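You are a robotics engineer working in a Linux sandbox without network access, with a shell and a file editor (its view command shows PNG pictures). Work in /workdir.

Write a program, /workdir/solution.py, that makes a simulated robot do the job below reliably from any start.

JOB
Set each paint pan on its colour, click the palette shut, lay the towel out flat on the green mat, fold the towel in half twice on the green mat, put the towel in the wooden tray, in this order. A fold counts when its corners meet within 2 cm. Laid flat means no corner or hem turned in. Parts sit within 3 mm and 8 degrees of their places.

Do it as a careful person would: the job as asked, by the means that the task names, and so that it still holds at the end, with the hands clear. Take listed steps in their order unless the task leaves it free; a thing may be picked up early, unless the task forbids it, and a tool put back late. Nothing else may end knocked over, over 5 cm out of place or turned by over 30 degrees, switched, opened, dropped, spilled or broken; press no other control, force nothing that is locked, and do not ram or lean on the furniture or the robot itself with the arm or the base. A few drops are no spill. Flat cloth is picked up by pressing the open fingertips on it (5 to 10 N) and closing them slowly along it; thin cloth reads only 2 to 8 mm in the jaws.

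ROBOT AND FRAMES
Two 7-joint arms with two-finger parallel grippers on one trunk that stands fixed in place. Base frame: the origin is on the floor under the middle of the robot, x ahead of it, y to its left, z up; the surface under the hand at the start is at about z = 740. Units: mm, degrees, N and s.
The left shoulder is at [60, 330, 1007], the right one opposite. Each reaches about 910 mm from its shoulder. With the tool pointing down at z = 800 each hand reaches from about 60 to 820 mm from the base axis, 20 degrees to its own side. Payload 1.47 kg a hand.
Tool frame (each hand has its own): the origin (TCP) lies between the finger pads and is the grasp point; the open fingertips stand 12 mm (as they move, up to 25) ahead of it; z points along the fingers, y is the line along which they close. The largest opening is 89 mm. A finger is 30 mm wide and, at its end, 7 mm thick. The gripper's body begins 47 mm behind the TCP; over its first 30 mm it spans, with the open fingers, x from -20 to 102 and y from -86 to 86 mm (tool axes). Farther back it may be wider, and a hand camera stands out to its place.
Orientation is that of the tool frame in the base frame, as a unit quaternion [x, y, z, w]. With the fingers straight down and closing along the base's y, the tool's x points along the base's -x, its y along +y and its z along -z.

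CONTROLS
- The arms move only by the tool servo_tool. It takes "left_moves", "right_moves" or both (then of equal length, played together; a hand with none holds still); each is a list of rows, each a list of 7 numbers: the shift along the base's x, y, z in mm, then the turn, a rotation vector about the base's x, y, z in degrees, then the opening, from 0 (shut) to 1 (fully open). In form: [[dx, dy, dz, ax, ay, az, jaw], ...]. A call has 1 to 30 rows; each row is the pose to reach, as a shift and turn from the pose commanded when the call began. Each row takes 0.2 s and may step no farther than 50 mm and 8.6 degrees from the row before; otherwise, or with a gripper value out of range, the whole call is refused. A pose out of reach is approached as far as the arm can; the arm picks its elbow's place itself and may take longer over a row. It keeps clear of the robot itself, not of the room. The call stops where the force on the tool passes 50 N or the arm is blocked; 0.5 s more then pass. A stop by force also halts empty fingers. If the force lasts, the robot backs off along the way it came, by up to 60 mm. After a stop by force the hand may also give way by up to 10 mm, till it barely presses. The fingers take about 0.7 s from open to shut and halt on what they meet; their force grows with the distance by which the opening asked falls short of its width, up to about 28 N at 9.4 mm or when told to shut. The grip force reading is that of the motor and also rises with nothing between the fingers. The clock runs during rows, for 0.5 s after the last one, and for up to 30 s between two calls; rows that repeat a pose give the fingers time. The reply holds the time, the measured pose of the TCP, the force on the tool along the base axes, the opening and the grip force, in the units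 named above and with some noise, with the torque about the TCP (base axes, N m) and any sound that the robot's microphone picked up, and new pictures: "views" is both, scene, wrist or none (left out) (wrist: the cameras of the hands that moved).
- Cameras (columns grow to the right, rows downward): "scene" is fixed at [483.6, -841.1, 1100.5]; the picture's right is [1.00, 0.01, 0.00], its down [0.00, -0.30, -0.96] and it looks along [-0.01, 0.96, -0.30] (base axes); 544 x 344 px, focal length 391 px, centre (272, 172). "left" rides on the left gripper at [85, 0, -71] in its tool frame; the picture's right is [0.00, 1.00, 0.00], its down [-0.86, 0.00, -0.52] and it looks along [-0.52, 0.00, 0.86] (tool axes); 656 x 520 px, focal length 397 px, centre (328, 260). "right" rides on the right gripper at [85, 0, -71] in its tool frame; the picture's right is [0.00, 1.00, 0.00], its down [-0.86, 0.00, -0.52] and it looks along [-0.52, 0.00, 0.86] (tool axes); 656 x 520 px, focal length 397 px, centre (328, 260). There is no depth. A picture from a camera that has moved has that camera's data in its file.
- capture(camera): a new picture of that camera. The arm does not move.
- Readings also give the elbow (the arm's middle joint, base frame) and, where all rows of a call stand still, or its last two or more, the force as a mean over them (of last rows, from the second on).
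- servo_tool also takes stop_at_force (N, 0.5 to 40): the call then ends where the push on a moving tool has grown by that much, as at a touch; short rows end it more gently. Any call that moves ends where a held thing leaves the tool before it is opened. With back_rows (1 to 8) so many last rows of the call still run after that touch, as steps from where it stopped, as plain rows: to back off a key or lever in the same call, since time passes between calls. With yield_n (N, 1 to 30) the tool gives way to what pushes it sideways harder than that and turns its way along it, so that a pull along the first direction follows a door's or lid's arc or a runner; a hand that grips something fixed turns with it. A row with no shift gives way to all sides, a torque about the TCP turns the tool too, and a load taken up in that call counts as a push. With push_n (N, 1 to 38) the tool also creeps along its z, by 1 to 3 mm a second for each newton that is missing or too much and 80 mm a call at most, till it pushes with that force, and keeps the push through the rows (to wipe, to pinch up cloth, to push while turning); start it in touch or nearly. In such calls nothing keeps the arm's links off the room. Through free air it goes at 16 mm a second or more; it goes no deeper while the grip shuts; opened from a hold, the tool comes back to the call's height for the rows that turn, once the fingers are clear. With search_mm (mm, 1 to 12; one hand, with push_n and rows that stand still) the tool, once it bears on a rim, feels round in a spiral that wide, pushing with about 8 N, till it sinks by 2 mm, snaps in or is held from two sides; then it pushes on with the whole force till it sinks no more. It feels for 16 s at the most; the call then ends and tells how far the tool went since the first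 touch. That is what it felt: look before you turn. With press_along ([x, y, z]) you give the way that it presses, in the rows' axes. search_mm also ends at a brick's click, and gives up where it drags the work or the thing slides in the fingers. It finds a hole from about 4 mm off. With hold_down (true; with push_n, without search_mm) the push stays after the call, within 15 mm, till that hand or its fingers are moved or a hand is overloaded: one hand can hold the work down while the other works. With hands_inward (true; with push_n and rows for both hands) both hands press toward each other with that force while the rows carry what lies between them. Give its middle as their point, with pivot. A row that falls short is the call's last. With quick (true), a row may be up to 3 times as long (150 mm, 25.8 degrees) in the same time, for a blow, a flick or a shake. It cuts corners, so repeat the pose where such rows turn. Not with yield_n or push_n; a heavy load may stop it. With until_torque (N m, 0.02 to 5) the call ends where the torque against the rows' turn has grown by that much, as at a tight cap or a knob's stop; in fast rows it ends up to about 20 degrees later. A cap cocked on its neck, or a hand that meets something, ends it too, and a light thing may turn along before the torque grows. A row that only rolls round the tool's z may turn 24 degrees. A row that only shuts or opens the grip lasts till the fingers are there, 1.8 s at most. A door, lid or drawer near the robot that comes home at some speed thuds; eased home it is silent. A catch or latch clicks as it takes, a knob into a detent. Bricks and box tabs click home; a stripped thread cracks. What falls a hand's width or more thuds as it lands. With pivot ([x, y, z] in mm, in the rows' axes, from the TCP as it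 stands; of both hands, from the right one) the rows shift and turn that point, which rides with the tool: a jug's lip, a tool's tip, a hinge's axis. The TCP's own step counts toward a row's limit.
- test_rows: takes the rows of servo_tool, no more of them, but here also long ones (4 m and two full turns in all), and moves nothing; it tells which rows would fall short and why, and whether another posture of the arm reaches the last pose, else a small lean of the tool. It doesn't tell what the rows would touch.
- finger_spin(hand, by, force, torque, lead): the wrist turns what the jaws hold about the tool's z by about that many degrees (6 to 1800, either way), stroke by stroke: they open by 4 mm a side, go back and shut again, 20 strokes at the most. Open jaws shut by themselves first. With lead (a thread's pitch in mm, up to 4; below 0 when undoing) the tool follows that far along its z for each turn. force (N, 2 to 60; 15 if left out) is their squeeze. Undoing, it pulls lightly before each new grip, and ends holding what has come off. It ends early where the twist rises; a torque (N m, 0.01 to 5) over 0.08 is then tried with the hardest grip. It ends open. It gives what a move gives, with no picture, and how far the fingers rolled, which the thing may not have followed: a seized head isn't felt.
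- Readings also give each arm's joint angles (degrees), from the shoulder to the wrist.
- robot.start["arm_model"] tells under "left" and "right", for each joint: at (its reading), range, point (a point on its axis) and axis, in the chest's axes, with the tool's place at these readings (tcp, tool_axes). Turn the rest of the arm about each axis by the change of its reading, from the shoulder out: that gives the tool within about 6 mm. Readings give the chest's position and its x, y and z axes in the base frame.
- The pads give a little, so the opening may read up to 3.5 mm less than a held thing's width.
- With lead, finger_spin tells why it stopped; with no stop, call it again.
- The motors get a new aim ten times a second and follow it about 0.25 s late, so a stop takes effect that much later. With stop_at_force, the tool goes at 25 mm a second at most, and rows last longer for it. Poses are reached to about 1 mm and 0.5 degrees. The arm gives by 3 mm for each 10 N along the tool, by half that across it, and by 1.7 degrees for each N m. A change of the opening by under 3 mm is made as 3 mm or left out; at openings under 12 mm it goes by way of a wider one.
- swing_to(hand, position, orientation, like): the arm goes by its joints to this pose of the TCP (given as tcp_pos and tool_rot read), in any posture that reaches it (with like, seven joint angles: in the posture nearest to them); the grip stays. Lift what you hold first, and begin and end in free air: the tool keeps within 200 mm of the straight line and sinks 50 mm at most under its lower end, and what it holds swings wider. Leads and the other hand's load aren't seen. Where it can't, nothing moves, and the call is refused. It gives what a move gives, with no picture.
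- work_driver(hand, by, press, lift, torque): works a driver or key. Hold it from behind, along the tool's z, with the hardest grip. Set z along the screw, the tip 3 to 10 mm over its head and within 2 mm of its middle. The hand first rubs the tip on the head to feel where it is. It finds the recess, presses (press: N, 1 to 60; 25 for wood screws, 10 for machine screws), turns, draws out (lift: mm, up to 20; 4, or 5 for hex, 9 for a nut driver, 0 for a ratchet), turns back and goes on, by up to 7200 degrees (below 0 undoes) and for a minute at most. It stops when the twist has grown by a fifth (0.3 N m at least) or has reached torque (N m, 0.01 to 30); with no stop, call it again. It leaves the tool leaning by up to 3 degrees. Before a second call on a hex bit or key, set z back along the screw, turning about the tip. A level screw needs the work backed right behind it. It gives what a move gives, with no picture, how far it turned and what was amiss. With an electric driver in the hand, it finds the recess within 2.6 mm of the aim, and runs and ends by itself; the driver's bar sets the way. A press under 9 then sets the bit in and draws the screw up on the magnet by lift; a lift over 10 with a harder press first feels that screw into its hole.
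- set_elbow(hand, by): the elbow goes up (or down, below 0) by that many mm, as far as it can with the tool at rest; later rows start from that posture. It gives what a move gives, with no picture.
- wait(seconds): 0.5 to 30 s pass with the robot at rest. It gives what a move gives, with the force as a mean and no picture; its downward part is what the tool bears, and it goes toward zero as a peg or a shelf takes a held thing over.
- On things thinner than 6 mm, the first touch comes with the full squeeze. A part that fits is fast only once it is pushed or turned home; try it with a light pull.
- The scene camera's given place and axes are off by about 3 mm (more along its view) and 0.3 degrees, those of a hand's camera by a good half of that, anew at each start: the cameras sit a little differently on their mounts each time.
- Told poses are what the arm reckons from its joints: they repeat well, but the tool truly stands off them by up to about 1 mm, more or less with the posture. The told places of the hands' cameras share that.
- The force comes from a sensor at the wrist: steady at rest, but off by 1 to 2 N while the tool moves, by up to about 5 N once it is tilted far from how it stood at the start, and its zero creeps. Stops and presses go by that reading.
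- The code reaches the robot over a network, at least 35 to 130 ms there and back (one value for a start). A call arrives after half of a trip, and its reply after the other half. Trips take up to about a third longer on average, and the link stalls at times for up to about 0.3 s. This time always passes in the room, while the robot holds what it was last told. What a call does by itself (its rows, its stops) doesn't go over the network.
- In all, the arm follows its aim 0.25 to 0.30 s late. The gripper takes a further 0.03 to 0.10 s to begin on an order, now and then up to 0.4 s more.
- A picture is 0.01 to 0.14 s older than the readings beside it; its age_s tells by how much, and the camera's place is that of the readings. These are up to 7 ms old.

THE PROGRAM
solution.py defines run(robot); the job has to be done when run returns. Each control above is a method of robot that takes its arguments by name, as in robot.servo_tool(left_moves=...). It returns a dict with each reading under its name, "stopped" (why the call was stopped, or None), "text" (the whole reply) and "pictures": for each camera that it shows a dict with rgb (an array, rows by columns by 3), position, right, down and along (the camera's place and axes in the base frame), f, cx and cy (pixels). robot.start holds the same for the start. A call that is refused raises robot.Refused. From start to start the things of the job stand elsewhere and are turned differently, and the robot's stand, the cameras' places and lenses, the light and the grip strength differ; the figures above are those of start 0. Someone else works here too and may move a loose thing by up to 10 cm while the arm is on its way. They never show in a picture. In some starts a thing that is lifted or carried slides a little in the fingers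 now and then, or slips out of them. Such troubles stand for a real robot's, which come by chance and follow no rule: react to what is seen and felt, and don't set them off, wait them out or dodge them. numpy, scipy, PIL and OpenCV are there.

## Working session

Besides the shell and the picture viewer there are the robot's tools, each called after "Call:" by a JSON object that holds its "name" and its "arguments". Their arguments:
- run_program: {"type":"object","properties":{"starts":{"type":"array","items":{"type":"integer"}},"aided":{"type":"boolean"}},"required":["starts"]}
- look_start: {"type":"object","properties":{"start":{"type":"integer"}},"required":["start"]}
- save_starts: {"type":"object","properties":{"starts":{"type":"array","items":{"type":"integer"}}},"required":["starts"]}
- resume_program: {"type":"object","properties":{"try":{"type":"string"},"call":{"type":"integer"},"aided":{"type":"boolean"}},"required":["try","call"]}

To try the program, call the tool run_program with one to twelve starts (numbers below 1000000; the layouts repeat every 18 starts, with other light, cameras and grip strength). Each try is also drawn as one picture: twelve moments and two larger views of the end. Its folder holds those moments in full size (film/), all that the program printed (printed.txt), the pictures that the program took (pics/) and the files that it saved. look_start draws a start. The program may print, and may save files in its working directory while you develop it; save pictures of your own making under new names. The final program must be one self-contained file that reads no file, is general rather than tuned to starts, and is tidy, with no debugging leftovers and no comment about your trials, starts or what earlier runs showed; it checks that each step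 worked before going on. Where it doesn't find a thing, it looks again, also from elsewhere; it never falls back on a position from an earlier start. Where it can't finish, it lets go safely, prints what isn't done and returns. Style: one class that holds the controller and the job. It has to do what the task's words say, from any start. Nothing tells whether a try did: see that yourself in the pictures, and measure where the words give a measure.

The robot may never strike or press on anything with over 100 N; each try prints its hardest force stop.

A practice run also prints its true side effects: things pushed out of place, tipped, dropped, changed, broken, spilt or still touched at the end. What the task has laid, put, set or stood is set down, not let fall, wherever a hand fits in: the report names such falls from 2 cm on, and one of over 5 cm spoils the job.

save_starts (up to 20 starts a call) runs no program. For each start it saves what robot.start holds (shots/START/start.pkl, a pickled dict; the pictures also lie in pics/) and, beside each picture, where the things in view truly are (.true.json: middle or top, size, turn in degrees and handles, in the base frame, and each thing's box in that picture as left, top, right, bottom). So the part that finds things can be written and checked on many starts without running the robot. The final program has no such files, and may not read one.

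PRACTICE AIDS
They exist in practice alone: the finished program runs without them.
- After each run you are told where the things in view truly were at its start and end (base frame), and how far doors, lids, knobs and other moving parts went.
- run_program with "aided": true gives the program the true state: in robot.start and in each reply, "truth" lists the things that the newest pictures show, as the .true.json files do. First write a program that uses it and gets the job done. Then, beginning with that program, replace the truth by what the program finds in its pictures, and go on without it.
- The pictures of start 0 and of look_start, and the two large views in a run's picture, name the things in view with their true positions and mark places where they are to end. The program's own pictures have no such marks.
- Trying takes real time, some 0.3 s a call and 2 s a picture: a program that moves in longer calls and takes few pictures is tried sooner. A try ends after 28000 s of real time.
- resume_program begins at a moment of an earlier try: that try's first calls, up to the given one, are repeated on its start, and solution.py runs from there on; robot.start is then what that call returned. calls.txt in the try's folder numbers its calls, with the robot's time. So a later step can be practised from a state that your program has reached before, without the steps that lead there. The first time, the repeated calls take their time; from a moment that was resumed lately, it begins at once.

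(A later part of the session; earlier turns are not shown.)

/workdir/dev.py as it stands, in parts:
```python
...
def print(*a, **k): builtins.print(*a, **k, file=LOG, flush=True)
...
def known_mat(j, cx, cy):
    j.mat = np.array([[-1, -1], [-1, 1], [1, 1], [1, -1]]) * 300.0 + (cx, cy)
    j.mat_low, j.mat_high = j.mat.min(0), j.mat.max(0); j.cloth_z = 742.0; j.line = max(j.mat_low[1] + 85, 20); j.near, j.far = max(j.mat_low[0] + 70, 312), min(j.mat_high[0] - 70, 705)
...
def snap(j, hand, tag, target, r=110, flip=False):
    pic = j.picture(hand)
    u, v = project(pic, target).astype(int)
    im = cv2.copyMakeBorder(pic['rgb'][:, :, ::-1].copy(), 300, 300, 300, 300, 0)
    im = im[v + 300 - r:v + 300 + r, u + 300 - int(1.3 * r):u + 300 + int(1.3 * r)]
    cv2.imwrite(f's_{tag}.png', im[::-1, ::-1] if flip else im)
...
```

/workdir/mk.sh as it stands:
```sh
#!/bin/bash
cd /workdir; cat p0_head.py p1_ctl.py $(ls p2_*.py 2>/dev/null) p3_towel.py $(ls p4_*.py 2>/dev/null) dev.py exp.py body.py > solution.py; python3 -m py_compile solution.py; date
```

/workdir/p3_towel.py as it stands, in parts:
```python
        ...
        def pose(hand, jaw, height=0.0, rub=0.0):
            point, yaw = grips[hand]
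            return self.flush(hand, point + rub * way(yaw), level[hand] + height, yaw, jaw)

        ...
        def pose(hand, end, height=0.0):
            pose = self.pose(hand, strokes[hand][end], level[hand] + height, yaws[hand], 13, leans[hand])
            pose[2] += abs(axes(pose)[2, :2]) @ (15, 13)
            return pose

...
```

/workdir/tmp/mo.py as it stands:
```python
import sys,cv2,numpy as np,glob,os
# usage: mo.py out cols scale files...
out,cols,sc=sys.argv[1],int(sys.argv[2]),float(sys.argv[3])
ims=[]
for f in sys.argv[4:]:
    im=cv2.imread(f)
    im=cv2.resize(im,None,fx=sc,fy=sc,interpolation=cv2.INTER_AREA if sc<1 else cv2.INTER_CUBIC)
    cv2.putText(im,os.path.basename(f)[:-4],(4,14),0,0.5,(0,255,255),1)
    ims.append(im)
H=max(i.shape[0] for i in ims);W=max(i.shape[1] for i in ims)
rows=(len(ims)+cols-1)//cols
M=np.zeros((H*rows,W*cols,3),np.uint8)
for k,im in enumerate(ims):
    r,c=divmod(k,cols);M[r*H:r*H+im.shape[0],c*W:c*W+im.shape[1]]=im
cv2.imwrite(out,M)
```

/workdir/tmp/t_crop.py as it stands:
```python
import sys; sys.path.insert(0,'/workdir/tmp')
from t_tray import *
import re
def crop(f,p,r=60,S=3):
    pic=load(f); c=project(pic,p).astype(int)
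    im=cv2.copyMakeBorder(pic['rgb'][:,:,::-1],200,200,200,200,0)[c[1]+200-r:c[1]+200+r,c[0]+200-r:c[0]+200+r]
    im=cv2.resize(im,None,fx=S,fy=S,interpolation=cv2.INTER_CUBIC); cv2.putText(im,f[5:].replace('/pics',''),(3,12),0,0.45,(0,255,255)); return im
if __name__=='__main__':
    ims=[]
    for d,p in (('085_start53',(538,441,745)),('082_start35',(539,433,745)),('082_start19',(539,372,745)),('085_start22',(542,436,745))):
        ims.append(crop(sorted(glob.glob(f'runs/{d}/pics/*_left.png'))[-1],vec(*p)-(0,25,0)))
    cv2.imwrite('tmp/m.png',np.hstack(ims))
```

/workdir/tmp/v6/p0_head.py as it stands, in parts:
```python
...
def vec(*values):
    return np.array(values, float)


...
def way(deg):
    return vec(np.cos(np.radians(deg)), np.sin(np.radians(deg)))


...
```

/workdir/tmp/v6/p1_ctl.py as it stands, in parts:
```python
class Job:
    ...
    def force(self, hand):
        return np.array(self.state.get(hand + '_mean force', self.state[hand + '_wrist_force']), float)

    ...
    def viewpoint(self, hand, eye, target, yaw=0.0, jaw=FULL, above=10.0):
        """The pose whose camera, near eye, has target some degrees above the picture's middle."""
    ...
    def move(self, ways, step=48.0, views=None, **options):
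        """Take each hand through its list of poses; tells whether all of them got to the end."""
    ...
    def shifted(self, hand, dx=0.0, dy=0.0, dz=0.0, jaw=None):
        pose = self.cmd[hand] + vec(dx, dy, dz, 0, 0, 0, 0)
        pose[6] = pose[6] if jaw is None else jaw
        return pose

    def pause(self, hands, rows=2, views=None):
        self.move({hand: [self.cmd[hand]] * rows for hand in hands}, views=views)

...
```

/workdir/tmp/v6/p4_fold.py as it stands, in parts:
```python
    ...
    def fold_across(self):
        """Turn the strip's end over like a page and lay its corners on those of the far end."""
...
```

View /workdir/tmp/m.png

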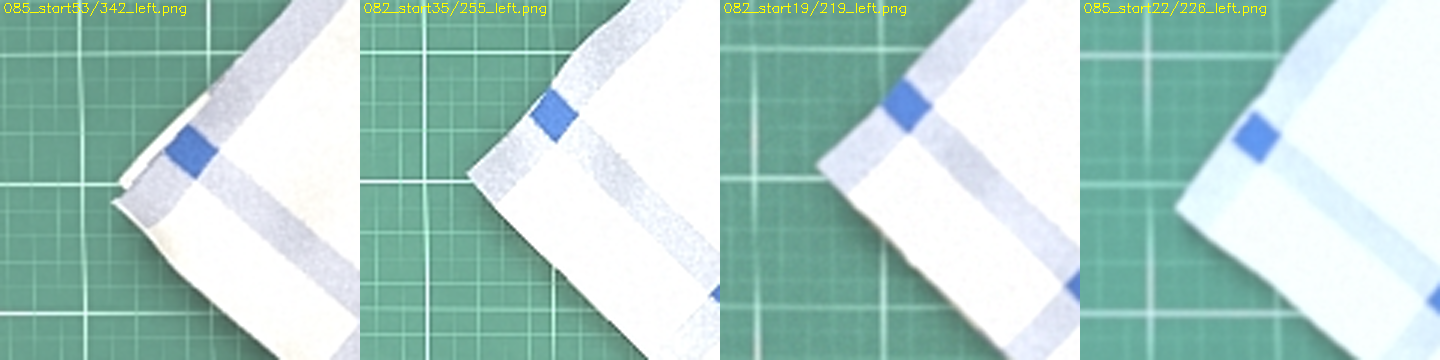

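```bash
cd /workdir && cat > tmp/t_z.py <<'E'
import re,glob,sys,numpy as np
for d in sorted(sum((glob.glob(f'runs/{p}_start*') for p in sys.argv[1:]),[])):
    L=open(d+'/log.txt').read().split('\n'); out=[]
    for l in L:
        if 'TOWEL' in l: T=np.array(eval(re.search(r'\[\[.*?\]\]',l)[0]))
        if l.startswith('NOTE') and ('FLAT' in l): out.append('flat '+str(T.tolist()).replace(' ',''))
        if l.startswith('far corner'): out.append('far'+str(T[:,2]))
        if l.startswith('NOTE') and ('FOLDED' in l): out.append('fold'+str(T[:,2]))
    if out: print(d[5:],*out)
E
python3 tmp/t_z.py 06? 07? 08?
```

```text
061_start1 flat [[440,6,750],[439,393,743],[730,395,743],[732,-2,744]]
064_start2 flat [[391,57,743],[385,442,747],[681,442,747],[681,45,743]]
064_start6 flat [[717,-17,743],[717,380,744],[424,380,743],[420,-14,743]]
064_start9 flat [[386,-3,743],[386,380,743],[680,381,743],[675,-13,750]]
069_start10 flat [[721,-45,747],[721,347,745],[435,356,749],[440,-27,753]] far[930 743 749 924] fold[751 743 747 745]
069_start11 flat [[725,29,743],[725,420,749],[433,415,743],[432,26,747]] far[935 743 745 933] fold[746 743 745 746]
069_start13 flat [[429,63,749],[430,451,744],[724,452,743],[724,56,743]] far[931 746 743 930] fold[746 745 743 748]
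069_start8 flat [[425,-28,743],[426,359,743],[722,357,746],[719,-40,743]] far[925 745 743 928] fold[746 745 743 750]
082_start19 flat [[436,24,755],[464,408,743],[753,385,743],[722,-12,745]] far[930 744 743 933] fold[745 744 743 760]
082_start24 flat [[589,31,743],[591,424,743],[297,422,743],[296,30,749]] far[928 744 746 930] fold[748 743 744 747]
082_start32 flat [[433,-5,743],[463,378,743],[756,352,745],[721,-43,747]] far[925 745 743 930] fold[748 745 743 752]
082_start35 flat [[295,185,743],[295,575,743],[592,576,743],[587,184,759]] far[932 744 743 929] fold[756 744 743 758]
085_start21 flat [[300,35,743],[294,426,745],[591,426,743],[592,30,746]] far[934 745 743 934] fold[747 745 743 752]
085_start22 flat [[299,105,743],[295,494,748],[587,494,743],[590,101,743]] far[926 750 748 927] fold[746 745 743 748]
085_start23 flat [[299,63,757],[298,451,743],[592,450,743],[588,55,751]] far[921 745 743 921] fold[745 745 743 752]
085_start53 flat [[302,142,743],[298,533,743],[593,530,743],[594,138,746]] far[928 744 743 929] fold[746 745 743 761]
```

```bash
cd /workdir && sed -n '/NOTE.*FLAT/,/NOTE.*FOLDED/p' runs/082_start19/log.txt | cut -c1-250; grep "^\[.*stopped in" runs/082_start19/log.txt | cut -c1-300 | tail -3
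```

```text
NOTE 164 FLAT [288, 290, 385, 398, 481, 493]
[165 servo t=314.1 +4.1 real 6] l 607.9 380.2 766.7 85.7 0.1 0.2 46 F[-1.0,-1.1,5.6] g0 q[28,38,-37,107,32,44,59] r 579.3 20.1 767.4 85.5 0.1 0.1 44.8 F[-0.2,-0.1,3.0] g0 q[8,50,34,85,-32,54,-33] stops so far: 1, the hardest at 50 N
[166 servo t=316.3 +2.2 real 10] l 608.3 381.2 768.2 85.7 0.2 -0 2.8 F[-1.9,0.3,7.2] g5 q[28,38,-37,107,32,44,59] r 579.7 21 768.2 85.8 0.1 -0.2 2.8 F[-1.6,0.3,6.2] g12 q[8,50,34,85,-32,54,-33] stops so far: 1, the hardest at 50 N
[167 servo t=317.9 +1.6 real 7] l 606.9 379.6 794 85.5 0 0.2 2.8 F[-0.1,-0.2,0.3] g6 q[29,35,-39,108,29,47,60] r 578.5 19.6 793 85.7 -0.1 -0.4 2.8 F[0.1,0.0,0.1] g12 q[8,47,35,85,-30,57,-34] stops so far: 1, the hardest at 50 N
PINCH 46 [('left', 2.8), ('right', 2.8)]
[168 servo t=322.4 +4.5 real 22] l 567.2 452 917.8 45 -17.6 18 2.8 F[0.0,-0.0,0.4] g5 q[29,31,-43,93,0,77,32] r 310.7 194.3 918.1 45.5 -17.9 17.6 2.8 F[0.0,0.6,0.1] g12 q[14,28,49,103,4,51,11] stops so far: 1, the hardest at 50 N
[169 servo t=325.4 +3.0 real 25] l 684.4 335.7 771.4 45 -18.3 18.6 2.8 F[-0.4,-0.1,0.9] g5 q[18,68,-30,48,10,87,44] r 428.3 76 772.2 45.3 -21.2 21.3 2.8 F[-0.3,0.5,0.8] g12 q[0,44,43,107,1,42,-11] stops so far: 1, the hardest at 50 N
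[170 servo t=327.4 +2.0 real 16] l 683.7 335.1 843 44.9 -16.5 18.4 22 F[0.1,0.2,0.4] g0 q[20,60,-31,51,8,90,42] stops so far: 1, the hardest at 50 N
[171 servo t=332.0 +4.6 real 33] l 590 428.9 815.4 -44.9 0.1 -0.1 13.2 F[-0.1,-0.2,-0.3] g0 q[4,25,-16,111,10,45,-62] stops so far: 1, the hardest at 50 N
[172 servo t=337.2 +5.2 real 30] l 324.1 69.6 851.3 -0.1 41.3 40.9 50 F[-0.6,-0.8,0.8] g0 q[16,25,59,130,-63,93,113] r 451.8 92.5 857.2 36.9 -43.4 21.2 2.8 F[0.0,0.6,-0.2] g12 q[4,56,43,74,8,81,0] stops so far: 1, the hardest at 50 N
[173 servo t=339.2 +2.0 real 9] l 330.2 74.2 831.1 -0.1 41.3 40.9 50 F[-0.3,-0.8,0.6] g0 q[16,29,58,131,-66,93,116] stops so far: 1, the hardest at 50 N
    TOWEL [[342, 126, 758], [581, 438, 744], [578, 437, 743], [343, 116, 743]] 0.46 856.0 [18, 3, 393, 398, 391, 400]
[174 servo t=342.0 +2.8 real 13] l 369.4 113.8 796.8 0 41.2 41 2.8 F[-0.5,-1.0,0.5] g27 q[12,30,52,135,-74,87,117] stops so far: 1, the hardest at 50 N
    TOWEL [[341, 148, 774], [581, 438, 744], [578, 437, 743], [337, 123, 753]] 0.45 856.0 [33, 3, 378, 396, 375, 399]
[175 servo t=345.2 +3.2 real 13] r 459.4 -25.5 954.6 -0.1 0 -0 15.6 F[-0.1,-0.2,-0.4] g0 q[5,8,34,110,-5,62,41] stops so far: 1, the hardest at 50 N
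[176 servo t=348.8 +3.6 real 22] l 424.3 198.9 942.6 -44.9 3.9 3.5 2.8 F[-0.2,-0.3,0.3] g27 q[1,-17,19,138,1,55,-25] stops so far: 1, the hardest at 50 N
    TOWEL [[409, 242, 930], [542, 374, 744], [538, 373, 743], [377, 219, 933]] 0.31 944.0 [40, 4, 264, 293, 262, 295]
far corner [539. 372.] 264.02336465772635 12.63961030678933
[177 servo t=352.6 +3.8 real 24] l 573.3 335.3 773.9 -44.9 -29.6 -29.8 2.8 F[0.0,0.4,0.0] g27 q[-15,51,6,76,17,88,-61] stops so far: 1, the hardest at 50 N
    TOWEL [[552, 362, 746], [541, 375, 744], [538, 374, 743], [534, 373, 766]] 0.26 779.0 [29, 3, 17, 23, 19, 23]
[178 servo t=355.5 +2.9 real 10] l 570.9 315.3 855.7 -44.7 -0 -0.1 12.8 F[-0.2,-0.1,-0.1] g0 q[0,15,1,116,0,47,-42] stops so far: 1, the hardest at 50 N
[179 servo t=357.9 +2.4 real 8] l 541.7 344.8 815.7 -44.8 -0 -0.1 12.8 F[-0.1,-0.3,-0.1] g0 q[-2,15,0,125,0,39,-46] stops so far: 1, the hardest at 50 N
[180 servo t=360.4 +2.5 real 5] l 419.3 248.9 1108.1 0.2 28.4 -0.2 88.8 F[-0.5,-0.8,0.0] g0 q[0,-44,12,140,4,55,9] r 419.7 -240 1064.4 0.3 -0.2 0.2 30.8 F[-0.5,-0.4,0.0] g0 q[-7,-22,17,121,6,79,7] stops so far: 1, the hardest at 50 N
    TOWEL [[545, 373, 745], [541, 375, 744], [538, 374, 743], [542, 376, 760]] 0.26 760.0 [16, 3, 5, 18, 7, 16]
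packet 45.0 205.06096654409873 154.1492782986674 30463
NOTE 180 FOLDED [16, 3, 5, 18, 7, 16]
[86 servo t=138.2 +1.6 real 2] r 526.9 -42.9 779 84.2 0.1 0.2 30 F[0.2,-0.1,1.1] g27 q[17,30,14,109,-11,40,-44] stopped in row 4 (right hand): the force on the tool changed by as muc
[103 servo t=164.8 +1.8 real 2] r 521.9 -119.2 791.4 83.7 0.3 -0.3 0 F[0.0,-0.1,1.0] g21 q[13,22,11,119,-7,38,-53] stopped in row 6 (right hand): the force on the tool changed by as muc
[142 servo t=256.5 +3.5 real 13] l 660.6 470.7 781.2 89.8 -0.2 0.1 2 F[1.6,-0.1,0.9] g10 q[-15,41,2,89,-2,49,78] r 658.2 -5.4 766.6 -89.9 0.2 0.2 1.2 F[-1.3,-0.1,1.6] g27 q[35,56,-10,66,10,58,113] stops so far: 1, the hardest at 50 N stopped in row 14 (right hand): the force on the tool passed its l
```

```bash
cd /workdir && cat > body.py <<'E'
ATTEMPTS = 2
def tr(j, tag, hand='left'):
    j.pause([hand], 1, views='wrist')
    T = j.T; c = T[2, :2]
    builtins.print(tag, 'u', ((T[:, :2] - c) @ way(45)).round(), 'n', ((T[:, :2] - c) @ way(135)).round(), 'z', T[:, 2].round(), j.force(hand).round(1))
def side(j, p, tag, az=135):
    j.move({'left': j.viewpoint('left', vec(*(p + 150 * way(az)), 850), vec(*p, 745), yaw=az - 180, above=0)}, views='wrist')
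    snap(j, 'left', tag, vec(*p, 745), 90)
def run(robot):
    j = Job(robot); known_mat(j, 540, 255)
    pat = j.pat; spot = []
    j.pat = lambda p, t: spot.append(p + 18 * way(45) + 22 * way(135))
    j.fold_across(); c = spot[0]; u, n = way(45), way(135)
    tr(j, 'released')
    pat(c - 18 * u - 22 * n, 5); tr(j, 'patA')
    def pat2(du, dn, h, rows=2):
        P = [j.pose('left', c + (du - b) * u + (dn - b) * n, 742 + z, -45, 13) for b, z in ((22, 50), (20, 28), (0, h + 3))] + [j.pose('left', c + du * u + dn * n, 742 + h, -45, 13)] * rows
        j.move({'left': P}, step=[48, 30, 10] + [10] * rows); builtins.print('  F', j.force('left'))
        j.move({'left': j.shifted('left', dz=50)}, step=25)
    pat2(-9, -9, 5); tr(j, 'patB')
    pat2(-9, -9, 1); tr(j, 'patC')
    pat2(0, 0, 0); tr(j, 'patD')
    j.move({'left': j.shifted('left', dz=60)})
    j.move({'left': j.viewpoint('left', vec(*(c + 130 * way(170)), 900), vec(*c, 745), yaw=0, above=0)}, views='wrist')
    snap(j, 'left', 'a', vec(*c, 745), 90)
E
./mk.sh
```

```text
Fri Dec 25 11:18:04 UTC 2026
```

Call:
{"name": "resume_program", "arguments": {"try": "082_start19", "call": 175, "aided": true}}

```text
start 19: the program ran to its end; ended at 376 s after 17 calls; force stops 1, the hardest at 50 N; side effects: none; picture: runs/086_start19/film.png
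truly, at the start (base frame, mm): pocket palette middle [517.0, -116.0, 747.0], turned -96.0 degrees; paint pan middle [602.0, -155.0, 747.0], turned -149.0 degrees; paint pan middle [668.0, -66.0, 747.0], turned -131.0 degrees; paint pan middle [719.0, -211.0, 747.0], turned -93.0 degrees; paint pan middle [567.0, -265.0, 747.0], turned -78.0 degrees; paint pan middle [587.0, -88.0, 747.0], turned -101.0 degrees; paint pan middle [641.0, -229.0, 747.0], turned -9.0 degrees; paint pan middle [656.0, -133.0, 747.0], turned -54.0 degrees; palette lid middle [590.0, -335.0, 750.0], turned 2.0 degrees; towel middle [825.0, -130.0, 758.0], its own corners [[837.0, -93.0, 751.0], [905.0, -208.0, 741.0], [840.0, -149.0, 783.0], [743.0, -10.0, 743.0]], 27% lying open; green mat top [540.0, 255.0, 742.0], turned 90.0 degrees; cloth tray top [368.0, -200.0, 745.0], turned -90.0 degrees; wooden tray middle [368.0, -200.0, 752.0], turned -90.0 degrees
truly, at the end (base frame, mm): pocket palette middle [521.0, -116.0, 747.0], turned -96.0 degrees; palette lid middle [521.0, -117.0, 756.0], turned 85.0 degrees; towel middle [524.0, 267.0, 746.0], its own corners [[543.0, 379.0, 746.0], [541.0, 382.0, 744.0], [537.0, 381.0, 743.0], [540.0, 385.0, 756.0]], 27% lying open; green mat top [540.0, 255.0, 742.0], turned 90.0 degrees; cloth tray top [368.0, -200.0, 745.0], turned -90.0 degrees; fabric stamp middle [292.0, 615.0, 766.0], turned -76.0 degrees; wooden tray middle [368.0, -200.0, 752.0], turned -90.0 degrees; fabric stamp middle [292.0, 680.0, 766.0], turned -83.0 degrees; stamp holder middle [375.0, 715.0, 750.0], turned -90.0 degrees
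released u [4. 4. 0. 1.] n [-15.  -1.   0.  -4.] z [746. 744. 743. 770.] [ 0.  -0.1  0. ]
patA u [3. 4. 0. 4.] n [-7. -2.  0. -4.] z [746. 744. 743. 760.] [-0.2 -0.4  0.2]
  F [ 0.2 -0.5  1.5]
patB u [2. 3. 0. 5.] n [-5. -1.  0.  1.] z [746. 744. 743. 757.] [-0.  -0.5 -0. ]
  F [-1.4 -1.3  6.4]
patC u [4. 4. 0. 6.] n [-5. -1.  0.  1.] z [746. 744. 743. 756.] [-0.2 -0.3  0.2]
  F [-1.5 -1.1  7.5]
patD u [3. 4. 0. 5.] n [-6. -2.  0.  1.] z [746. 744. 743. 756.] [-0.  -0.3  0. ]
```

```bash
cd /workdir && ls runs/086_start19/ runs/086_start19/pics | tr '\n' ' '; cat > tmp/t_c2.py <<'E'
import sys; sys.path.insert(0,'/workdir/tmp')
from t_crop import *
fs=sorted(glob.glob('runs/086_start19/pics/*_left.png'))
a=crop(fs[-1],vec(540,375,745),90,3)
fs=sorted(glob.glob('runs/082_start19/pics/*_left.png'))
ims=[a]+[cv2.resize(cv2.imread(f),(680,540)) for f in fs[-5:-3]]
cv2.imwrite('tmp/m.png',np.hstack(ims)); print(fs[-6:])
E
python3 tmp/t_c2.py
```

```text
runs/086_start19/: calls.txt film film.png log.txt pics printed.txt s_a.png solution.py v01_1.png  runs/086_start19/pics: 215_left.json 215_left.png 219_left.json 219_left.png 221_left.json 221_left.png 224_left.json 224_left.png 227_left.json 227_left.png 230_left.json 230_left.png 233_left.json 233_left.png ['runs/082_start19/pics/200_left.png', 'runs/082_start19/pics/211_left.png', 'runs/082_start19/pics/212_left.png', 'runs/082_start19/pics/214_left.png', 'runs/082_start19/pics/215_left.png', 'runs/082_start19/pics/219_left.png']
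```

View /workdir/tmp/m.png

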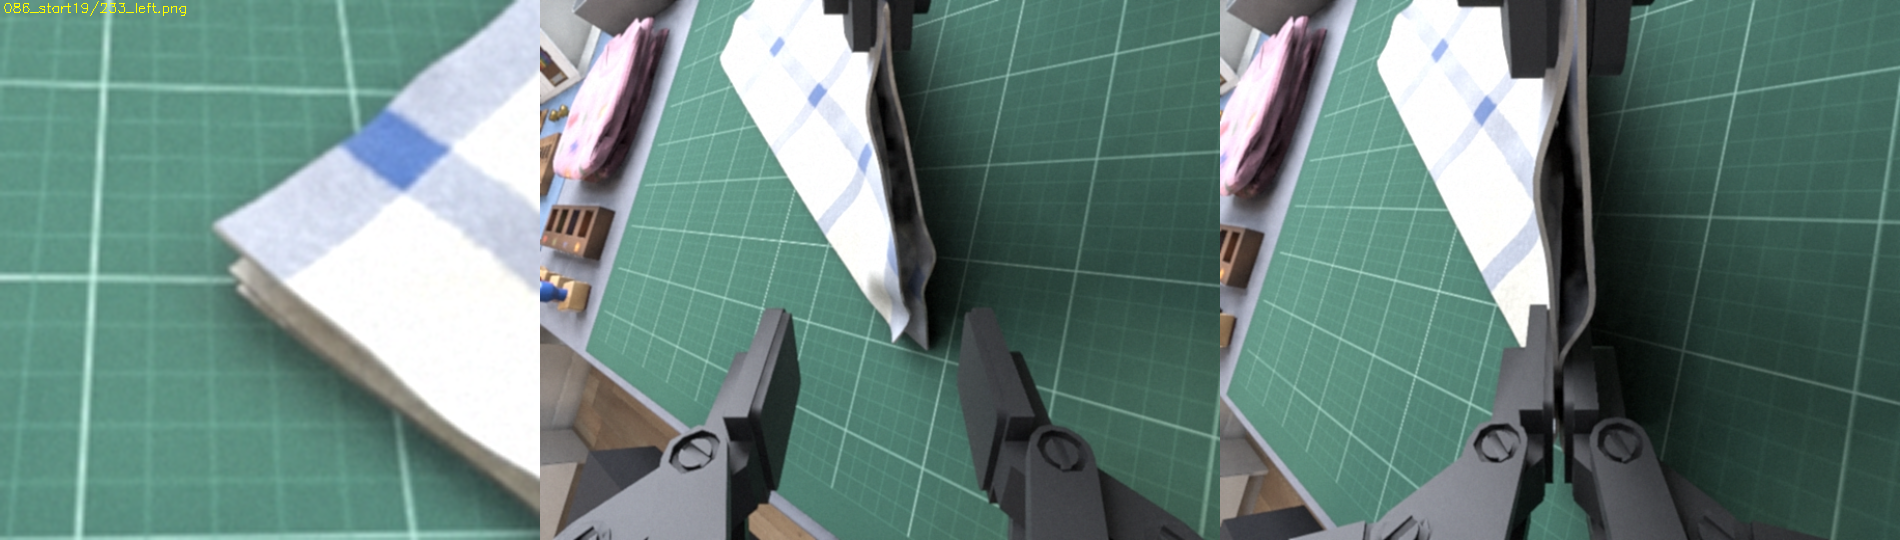

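```bash
cd /workdir && cat runs/085_start25/printed.txt | cut -c1-150; ls runs/085_start25/v*.png | tr '\n' ' '; python3 tmp/mo.py tmp/m.png 4 0.6 $(ls runs/085_start25/v*.png | tail -8)
```

```text
102 TIP [465. 198. 772.] L 416 tw 0 [209, 150, 185, 302, 107, 386]
104 BITE left 2.0 [209, 150, 185, 302, 107, 386]
111 TRI right top right [(172, -2, 104, 259)] [289, 215, 258, 274, 52, 412]
118 TIP [430.  94. 765.] L 476 tw 0 [145, 232, 377, 267, 157, 470]
120 BITE right 1.5 [145, 232, 377, 267, 157, 470]
130 TRI right top right [(197, 13, 94, 371), (129, -24, 124, 215)] [297, 225, 379, 350, 156, 481]
144 HEM 354.005 [296, 224, 383, 315, 161, 479]
147 sides [386. 244. 399. 257.] 12 [208, 239, 382, 397, 431, 466]
150 sides [395. 263. 399. 266.] 4 [234, 235, 390, 397, 452, 464]
153 sides [397. 254. 399. 250.] 4 [224, 216, 388, 398, 449, 452]
156 sides [396. 264. 401. 264.] 3 [235, 234, 391, 397, 453, 464]
159 sides [399. 254. 399. 254.] 4 [225, 223, 391, 398, 450, 457]
162 sides [396. 263. 401. 265.] 4 [234, 235, 390, 397, 453, 463]
165 sides [399. 255. 399. 252.] 4 [226, 224, 392, 398, 451, 458]
165 MISHAP the towel does not come to lie flat [226, 224, 392, 398, 451, 458]
178 TIP [551. 140. 767.] L 434 tw 0 [105, 121, 309, 277, 204, 366]
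180 BITE right 1.5 [105, 121, 309, 277, 204, 366]
186 TRI left top right [(226, 15, 102, 275)] [274, 173, 346, 261, 229, 433]
196 TIP [459. 180. 766.] L 503 tw 0 [282, 185, 213, 380, 125, 486]
198 BITE left 2.5 [282, 185, 213, 380, 125, 486]
207 TRI right top right [(211, 11, 98, 364), (121, -30, 136, 180)] [294, 182, 375, 337, 194, 467]
220 HEM 342 [296, 185, 385, 325, 203, 466]
224 sides [370. 280. 405. 234.] 25 [228, 239, 346, 389, 421, 448]
227 sides [382. 290. 399. 280.] 17 [291, 283, 386, 387, 479, 485]
230 sides [382. 292. 401. 299.] 16 [293, 288, 386, 394, 486, 487]
233 sides [385. 293. 403. 297.] 14 [294, 290, 387, 397, 489, 489]
233 MISHAP the towel does not come to lie flat [294, 290, 387, 397, 489, 489]
Stopped: the towel does not come to lie flat. Not done: lay the towel out flat; fold it twice; put it in the tray.
237 END 2 [294, 290, 387, 397, 489, 489]
runs/085_start25/v01_91.png runs/085_start25/v06_111.png runs/085_start25/v11_130.png runs/085_start25/v12_133.png runs/085_start25/v13_147.png runs/085_start25/v14_150.png runs/085_start25/v15_153.png runs/085_start25/v16_156.png runs/085_start25/v17_159.png runs/085_start25/v18_162.png runs/085_start25/v19_165.png runs/085_start25/v20_168.png runs/085_start25/v21_169.png runs/085_start25/v25_186.png runs/085_start25/v32_207.png runs/085_start25/v33_210.png runs/085_start25/v34_223.png runs/085_start25/v35_227.png runs/085_start25/v36_230.png runs/085_start25/v37_233.png 
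```

View /workdir/tmp/m.png

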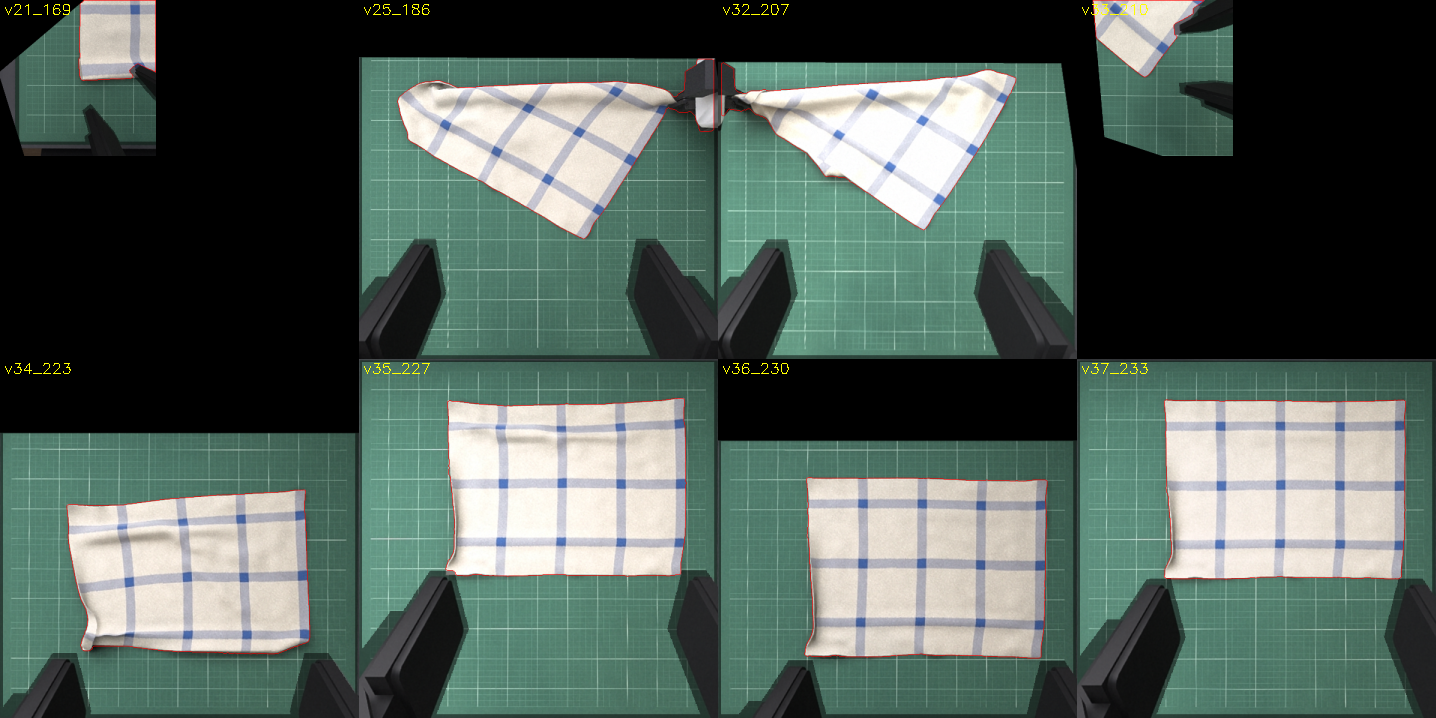

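```bash
cd /workdir && cat > tmp/t_pinch.py <<'E'
import re,glob,sys
for d in sorted(sum((glob.glob(f'runs/{p}_start*') for p in sys.argv[1:]),[])):
    L=open(d+'/log.txt').read().split('\n'); out=[]; kind='H'
    for l in L:
        if l.startswith('['): last=l
        if l.startswith('corner'): kind='c'
        if l.startswith('heap'): kind='H'
        if 'FLAT' in l: kind='F'
        if l.startswith('PINCH'): out.append(kind+'/'.join(re.findall(r"', ([\d.]+)\)",l))+'g'+'/'.join(re.findall(r'\] g(\d+)',last)))
        if l.startswith('NOTE') and 'BITE' in l: out.append('b'+l.split()[4]+'g'+re.findall(r'\] g(\d+)',last)[0])
        if l.startswith('NOTE') and 'HEM' in l: out.append('HEM'+l.split()[3][:3]+'('+'/'.join(re.findall(r'([\d.]+) F\[[^\]]*\] g(\d+)',last)[k][0]+'g'+re.findall(r'([\d.]+) F\[[^\]]*\] g(\d+)',last)[k][1] for k in (0,1))+')')
        if l.startswith('NOTE') and 'MISHAP' in l: out.append('<'+' '.join(l.split()[5:7])+'>')
    if out: print(d[5:],*out)
E
python3 tmp/t_pinch.py 06[1-9] 08[0-5]; grep -B22 "MISHAP the towel slipped" runs/085_start20/log.txt | grep -v TOWEL | cut -c1-200 | head -30
```

```text
061_start1 c2.5g5 HEM345(1.2g28/2.5g6)
062_start0 b1.6g28 b0.0g22 b0.0g23 b0.0g23
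062_start14 b2.0g23 b2.9g7 b2.0g24
062_start17 H2.4g28 b2.0g28
062_start8 H4.5g6 b1.3g20 b1.9g23 b0.0g19 b1.9g23
063_start0 H2.8g11 b2.0g28 b2.0g28 b2.0g9
063_start17 H0.0g22 H2.4g4 b1.5g28 b2.0g28 b1.5g3
063_start5 H8.0g18 b0.0g22 b1.1g28 b2.1g28 b1.5g28
063_start8 H2.6g24 b1.9g10 b1.6g23 b1.9g23
064_start10 H4.0g29 b2.1g28 b2.1g28
064_start2 H3.2g2 b2.0g21 b0.0g21 b1.6g26 b1.2g26 b2.0g26 b1.6g26 c2.4g5 HEM344(1.6g26/2.4g5)
064_start4 H2.9g23 b2.2g23 b2.5g2 b2.2g23 c2.9g3 HEM346(2.2g23/2.9g3)
064_start6 H12.0g27 b1.6g27 b1.9g27 c1.6g26 HEM323(1.2g26/1.9g27)
064_start7 H2.8g28 b2.0g28 b1.5g28 b1.5g28 c2.0g28 HEM342(1.5g28/2g28)
064_start9 H2.8g27 b2.0g27 b2.4g6 b1.6g27 c2.4g4 HEM347(1.6g26/2.4g4)
067_start4 H2.9g3
069_start10 H3.6g28 b2.1g22 b0.0g23 b1.5g28 b2.1g27 c2.1g28 HEM331(2.1g28/2.1g28) <does not> H1.5g28 b2.1g28 <slipped out> H2.5g28 b2.1g28 b2.5g9 b2.1g28 c2.5g28 HEM342(2.1g28/2.5g28) <does not> H2.1g28 b2.5g28 c3.2g3 HEM330(2.5g28/3.6g5) F2.5/2.5g27/28
069_start11 H13.9g27 b1.4g28 <slipped out> H3.1g12 b1.7g28 b2.0g28 b1.7g28 c2.0g28 HEM344(2g28/1.7g28) F2.7/2.4g6/28
069_start13 H2.3g28 b1.7g28 b2.0g28 c2.0g28 HEM354(1.7g28/2g28) F2.3/2.3g28/28
069_start8 H2.6g23 b1.9g23 b1.9g23 c1.9g23 HEM347(1.9g23/1.9g23) F2.9/2.9g5/4 <slipped out> H3.5g2 b2.6g23 b3.2g23 b2.9g23 b2.6g22 b1.9g22 b1.9g22 b2.6g23 <hem was> H3.8g23 b2.6g22 b2.6g23 b2.9g4 b1.6g23 b1.9g23 c2.6g22 HEM334(1.9g23/2.6g23) <does not> H0.0g18 H2.6g5 b1.6g23 b2.6g13 b2.6g23 b1.9g23 b1.9g23 b3.2g2 b1.9g23 <hem was> H2.6g23 b1.9g24 b2.6g23 b1.9g23 b1.9g22 b1.9g23 b1.9g23 b1.9g22 <hem was> H3.2g9 b1.9g4 b1.9g24 b1.9g23 b3.2g8 b1.9g23 b1.9g24 b1.6g22 <hem was>
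082_start19 H2.8g12 b2.0g10 b1.2g26 c2.4g6 HEM355(2g10/2.4g6) F2.8/2.8g6/12
082_start24 H2.7g7 b2.1g27 b2.4g6 b1.2g28 c2.1g28 HEM355(1.5g28/1.2g28) F2.4/2.7g28/12
082_start32 H2.6g28 b1.6g28 b1.9g28 c0.0g23 c2.9g4 HEM334(1.6g28/2.9g4) F2.9/2.9g10/5
082_start35 H11.2g26 b1.6g28 c1.9g28 HEM287(1.3g27/1.9g28) F2.4/2.4g28/28
083_start11 c2.0g28 b1.7g28 b2.4g28 c2.4g28 HEM330(2.4g28/2.4g28)
084_start11 <slipped out> <slipped out>
085_start20 H2.8g21 b2.1g21 b1.6g21 c2.1g4 <slipped out> c2.8g21 b2.1g21 b1.2g6 c2.3g5 HEM359(1.2g8/2.3g5) <does not>
085_start21 H2.4g28 b1.6g26 b1.6g28 c2.4g7 HEM354(1.6g26/2.4g7) <does not> c2.8g3 b1.2g25 b1.6g28 c2.4g7 HEM343(1.6g28/2.4g7) F2.4/2.8g28/7
085_start22 H3.2g2 b1.6g22 b1.3g22 c2.9g4 HEM359(1.6g22/2.9g4) F2.4/2.9g22/8
085_start23 H3.6g28 b2.1g28 b1.5g28 c2.4g6 HEM330(2.1g28/2.7g6) F2.7/2.7g12/8
085_start25 H3.2g8 b2.0g24 b1.5g24 c2.5g6 HEM354(2g24/2.5g6) <does not> c2.5g24 b1.5g25 b2.5g5 c2.5g6 HEM342(2.5g5/2.8g6) <does not>
085_start53 H2.4g28 b2.0g28 b1.5g29 c2.7g2 HEM345(2g28/2g28) F2.7/2.4g7/28
NOTE 198 TRI right top right [(204, 8, 97, 366), (129, -23, 116, 203)] [297, 216, 379, 357, 165, 483]
[199 servo t=328.7 +2.9 real 11] r 434.5 232.2 768.6 -15.7 0.1 0.9 13.6 F[-2.5,-4.2,19.3] g1 q[68,55,-18,69,18,57,62]
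[200 servo t=330.9 +2.2 real 9] r 375.7 244.9 803.5 -15.7 -0.3 0.6 13.1 F[-0.1,-0.5,-0.2] g0 q[74,48,-19,76,17,58,67]
[201 servo t=334.2 +3.3 real 13] r 394.9 235.1 842.5 95.3 -0.3 -0 46.5 F[0.4,-0.6,0.1] g0 q[58,44,1,73,0,62,-35]
corner right [368. 234.] [1.   0.09] [(array([368.59840744, 258.77475607]), array([0.99990826, 0.01354532]), np.float64(100.72739509460399))]
[202 servo t=336.4 +2.2 real 9] r 412.7 261.9 765.9 91 -0.4 0.2 48.3 F[-1.4,-4.3,17.1] g4 q[58,58,0,61,0,60,-31]
[203 servo t=338.6 +2.2 real 10] r 410.6 261.9 767.8 91.1 -0.3 0.3 2.3 F[-0.8,0.6,11.9] g4 q[58,58,1,61,0,60,-31]
[204 servo t=339.4 +0.8 real 5] r 409.8 257.4 787.4 91 -0.6 -0.4 2.1 F[1.0,-0.5,-0.4] g4 q[58,55,1,62,0,62,-31]
PINCH 46 [('right', 2.1)]
[205 servo t=341.4 +2.0 real 11] l 556.7 413 936.9 135 -0.2 0.2 1.6 F[0.1,-0.2,-0.1] g21 q[1,8,-11,112,1,59,124] r 554.9 111.9 924.3 135 -0.3 -0.2 1.6 F[0.3,-0.7,0.3] g2 q[38,43,6,62,-4,75,-91]
[206 servo t=343.4 +2.0 real 10] l 657 382.9 1106 135 -0.2 0.2 1.6 F[-0.3,-0.3,0.5] g21 q[0,30,-10,52,5,97,127] r 647.3 86.6 1092.1 135 18.6 12.9 1.2 F[0.5,-0.9,0.6] g2 q[31,35,6,55,-4,66,-97]
stretch 290 -0.305
[207 servo t=344.5 +1.1 real 5] l 656.6 394.5 1106.2 135 -0.2 0.2 1.6 F[-0.0,0.3,-0.1] g21 q[0,31,-10,51,5,97,126] r 647.1 86.8 1091.7 135 18.6 12.9 1.2 F[0.3,-0.9,0.2] g2 q[31,35,6,55,-4,66,-97]
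stretch 302 -0.59
[208 servo t=345.7 +1.2 real 4] l 655.9 406.9 1106.3 135 -0.2 0.2 1.6 F[0.4,0.2,0.0] g21 q[-1,31,-10,51,5,97,125] r 647 86.9 1091.7 135 18.6 12.9 1.2 F[0.4,-0.9,0.1] g2 q[31,35,6,55,-4,66,-97]
stretch 314 -0.53
[209 servo t=346.9 +1.2 real 5] l 656.8 419.3 1106.6 135 -0.2 0.2 1.6 F[0.1,0.2,-0.2] g21 q[-2,32,-10,49,5,98,123] r 647.1 86.8 1091.7 135 18.6 12.9 1.2 F[0.3,-0.8,0.2] g2 q[31,35,6,55,-4,66,-97]
stretch 326 -0.525
[210 servo t=348.1 +1.2 real 5] l 656.3 431.3 1106.5 135 -0.1 0.1 1.6 F[0.0,0.2,-0.1] g21 q[-3,32,-11,48,5,98,122] r 647.1 87 1091.7 135 18.6 12.9 1.2 F[0.3,-0.8,0.2] g2 q[31,35,6,55,-4,66,-97]
stretch 338 -0.52
[211 servo t=349.0 +0.9 real 5] l 655.6 443.2 1106.6 135 0.9 0.4 1.6 F[0.2,0.6,-0.3] g21 q[-4,31,-11,51,5,96,121] r 647 87 1091.8 135 18.6 12.9 0.5 F[0.4,-0.9,0.2] g0 q[31,35,6,55,-4,66,-97] stopped i
NOTE 211 MISHAP the towel slipped out [296, 214, 380, 333, 166, 480]
```

```bash
cd /workdir && ls runs/085_start21/v*.png | tr '\n' ' '; sed -n '/NOTE 144 HEM/,/NOTE 147/p' runs/085_start25/log.txt | cut -c1-210; grep "^corner\|NOTE.*BITE" runs/085_start25/log.txt | cut -c1-60;  python3 tmp/mo.py tmp/m.png 4 0.7 runs/085_start25/v11_130.png runs/085_start25/v12_133.png runs/085_start25/v13_147.png runs/085_start25/v14_150.png $(ls runs/085_start21/v*.png | sed -n 3,6p)
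```

```text
runs/085_start21/v01_105.png runs/085_start21/v06_124.png runs/085_start21/v14_145.png runs/085_start21/v15_146.png runs/085_start21/v16_160.png runs/085_start21/v17_163.png runs/085_start21/v18_166.png runs/085_start21/v19_169.png runs/085_start21/v20_172.png runs/085_start21/v21_175.png runs/085_start21/v22_178.png runs/085_start21/v23_181.png runs/085_start21/v24_182.png runs/085_start21/v28_199.png runs/085_start21/v32_218.png runs/085_start21/v33_221.png runs/085_start21/v34_234.png runs/085_start21/v35_238.png runs/085_start21/v36_241.png runs/085_start21/v37_253.png runs/085_start21/v38_257.png runs/085_start21/v39_258.png runs/085_start21/v40_267.png runs/085_start21/v41_267.png NOTE 144 HEM 354.005 [296, 224, 383, 315, 161, 479]
[145 servo t=265.4 +4.2 real 25] l 324.5 368.5 772 135.2 0.6 -0.3 2 F[1.7,-0.1,8.1] g24 q[-3,-12,-5,170,-2,22,128] r 326.2 29.3 768.2 134.7 1.2 0.4 2.5 F[4.2,-1.9,18.5] g6 q[41,16,11,134,-8,28,-75]
[146 servo t=269.3 +3.9 real 17] l 321.4 367.5 836.3 135.1 0.1 -0.4 48.5 F[-0.6,0.1,-0.1] g0 q[-4,-29,-4,167,-2,41,128] r 319.8 25.4 825.3 135 0.1 -0 48.5 F[-0.3,-0.2,-0.2] g0 q[39,7,14,134,-3,38,-78]
[147 servo t=273.3 +4.0 real 8] l 350.7 184.6 1109.7 0.1 28.4 0.4 88.5 F[-0.3,-0.1,-0.4] g0 q[40,-49,-1,141,-20,66,43] r 418.4 -296.6 1052 0.3 -0 0.3 48.5 F[-0.1,-0.1,-0.1] g0 q[5,-23,0,125,0,77,4]
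    TOWEL [[366, 1, 745], [340, 382, 743], [579, 376, 743], [573, -21, 747]] 0.83 760.0 [208, 239, 382, 397, 431, 466]
NOTE 147 sides [386. 244. 399. 257.] 12 [208, 239, 382, 397, 431, 466]
NOTE 104 BITE left 2.0 [209, 150, 185, 302, 107, 386]
NOTE 120 BITE right 1.5 [145, 232, 377, 267, 157, 470]
corner right [370. 170.] [1.   0.09] [(array([368.59840744, 
corner left [306. 399.] [ 0.65 -0.76] [(array([302., 392.]),
NOTE 180 BITE right 1.5 [105, 121, 309, 277, 204, 366]
NOTE 198 BITE left 2.5 [282, 185, 213, 380, 125, 486]
corner right [370. 159.] [1.   0.09] [(array([370.59840744, 
```

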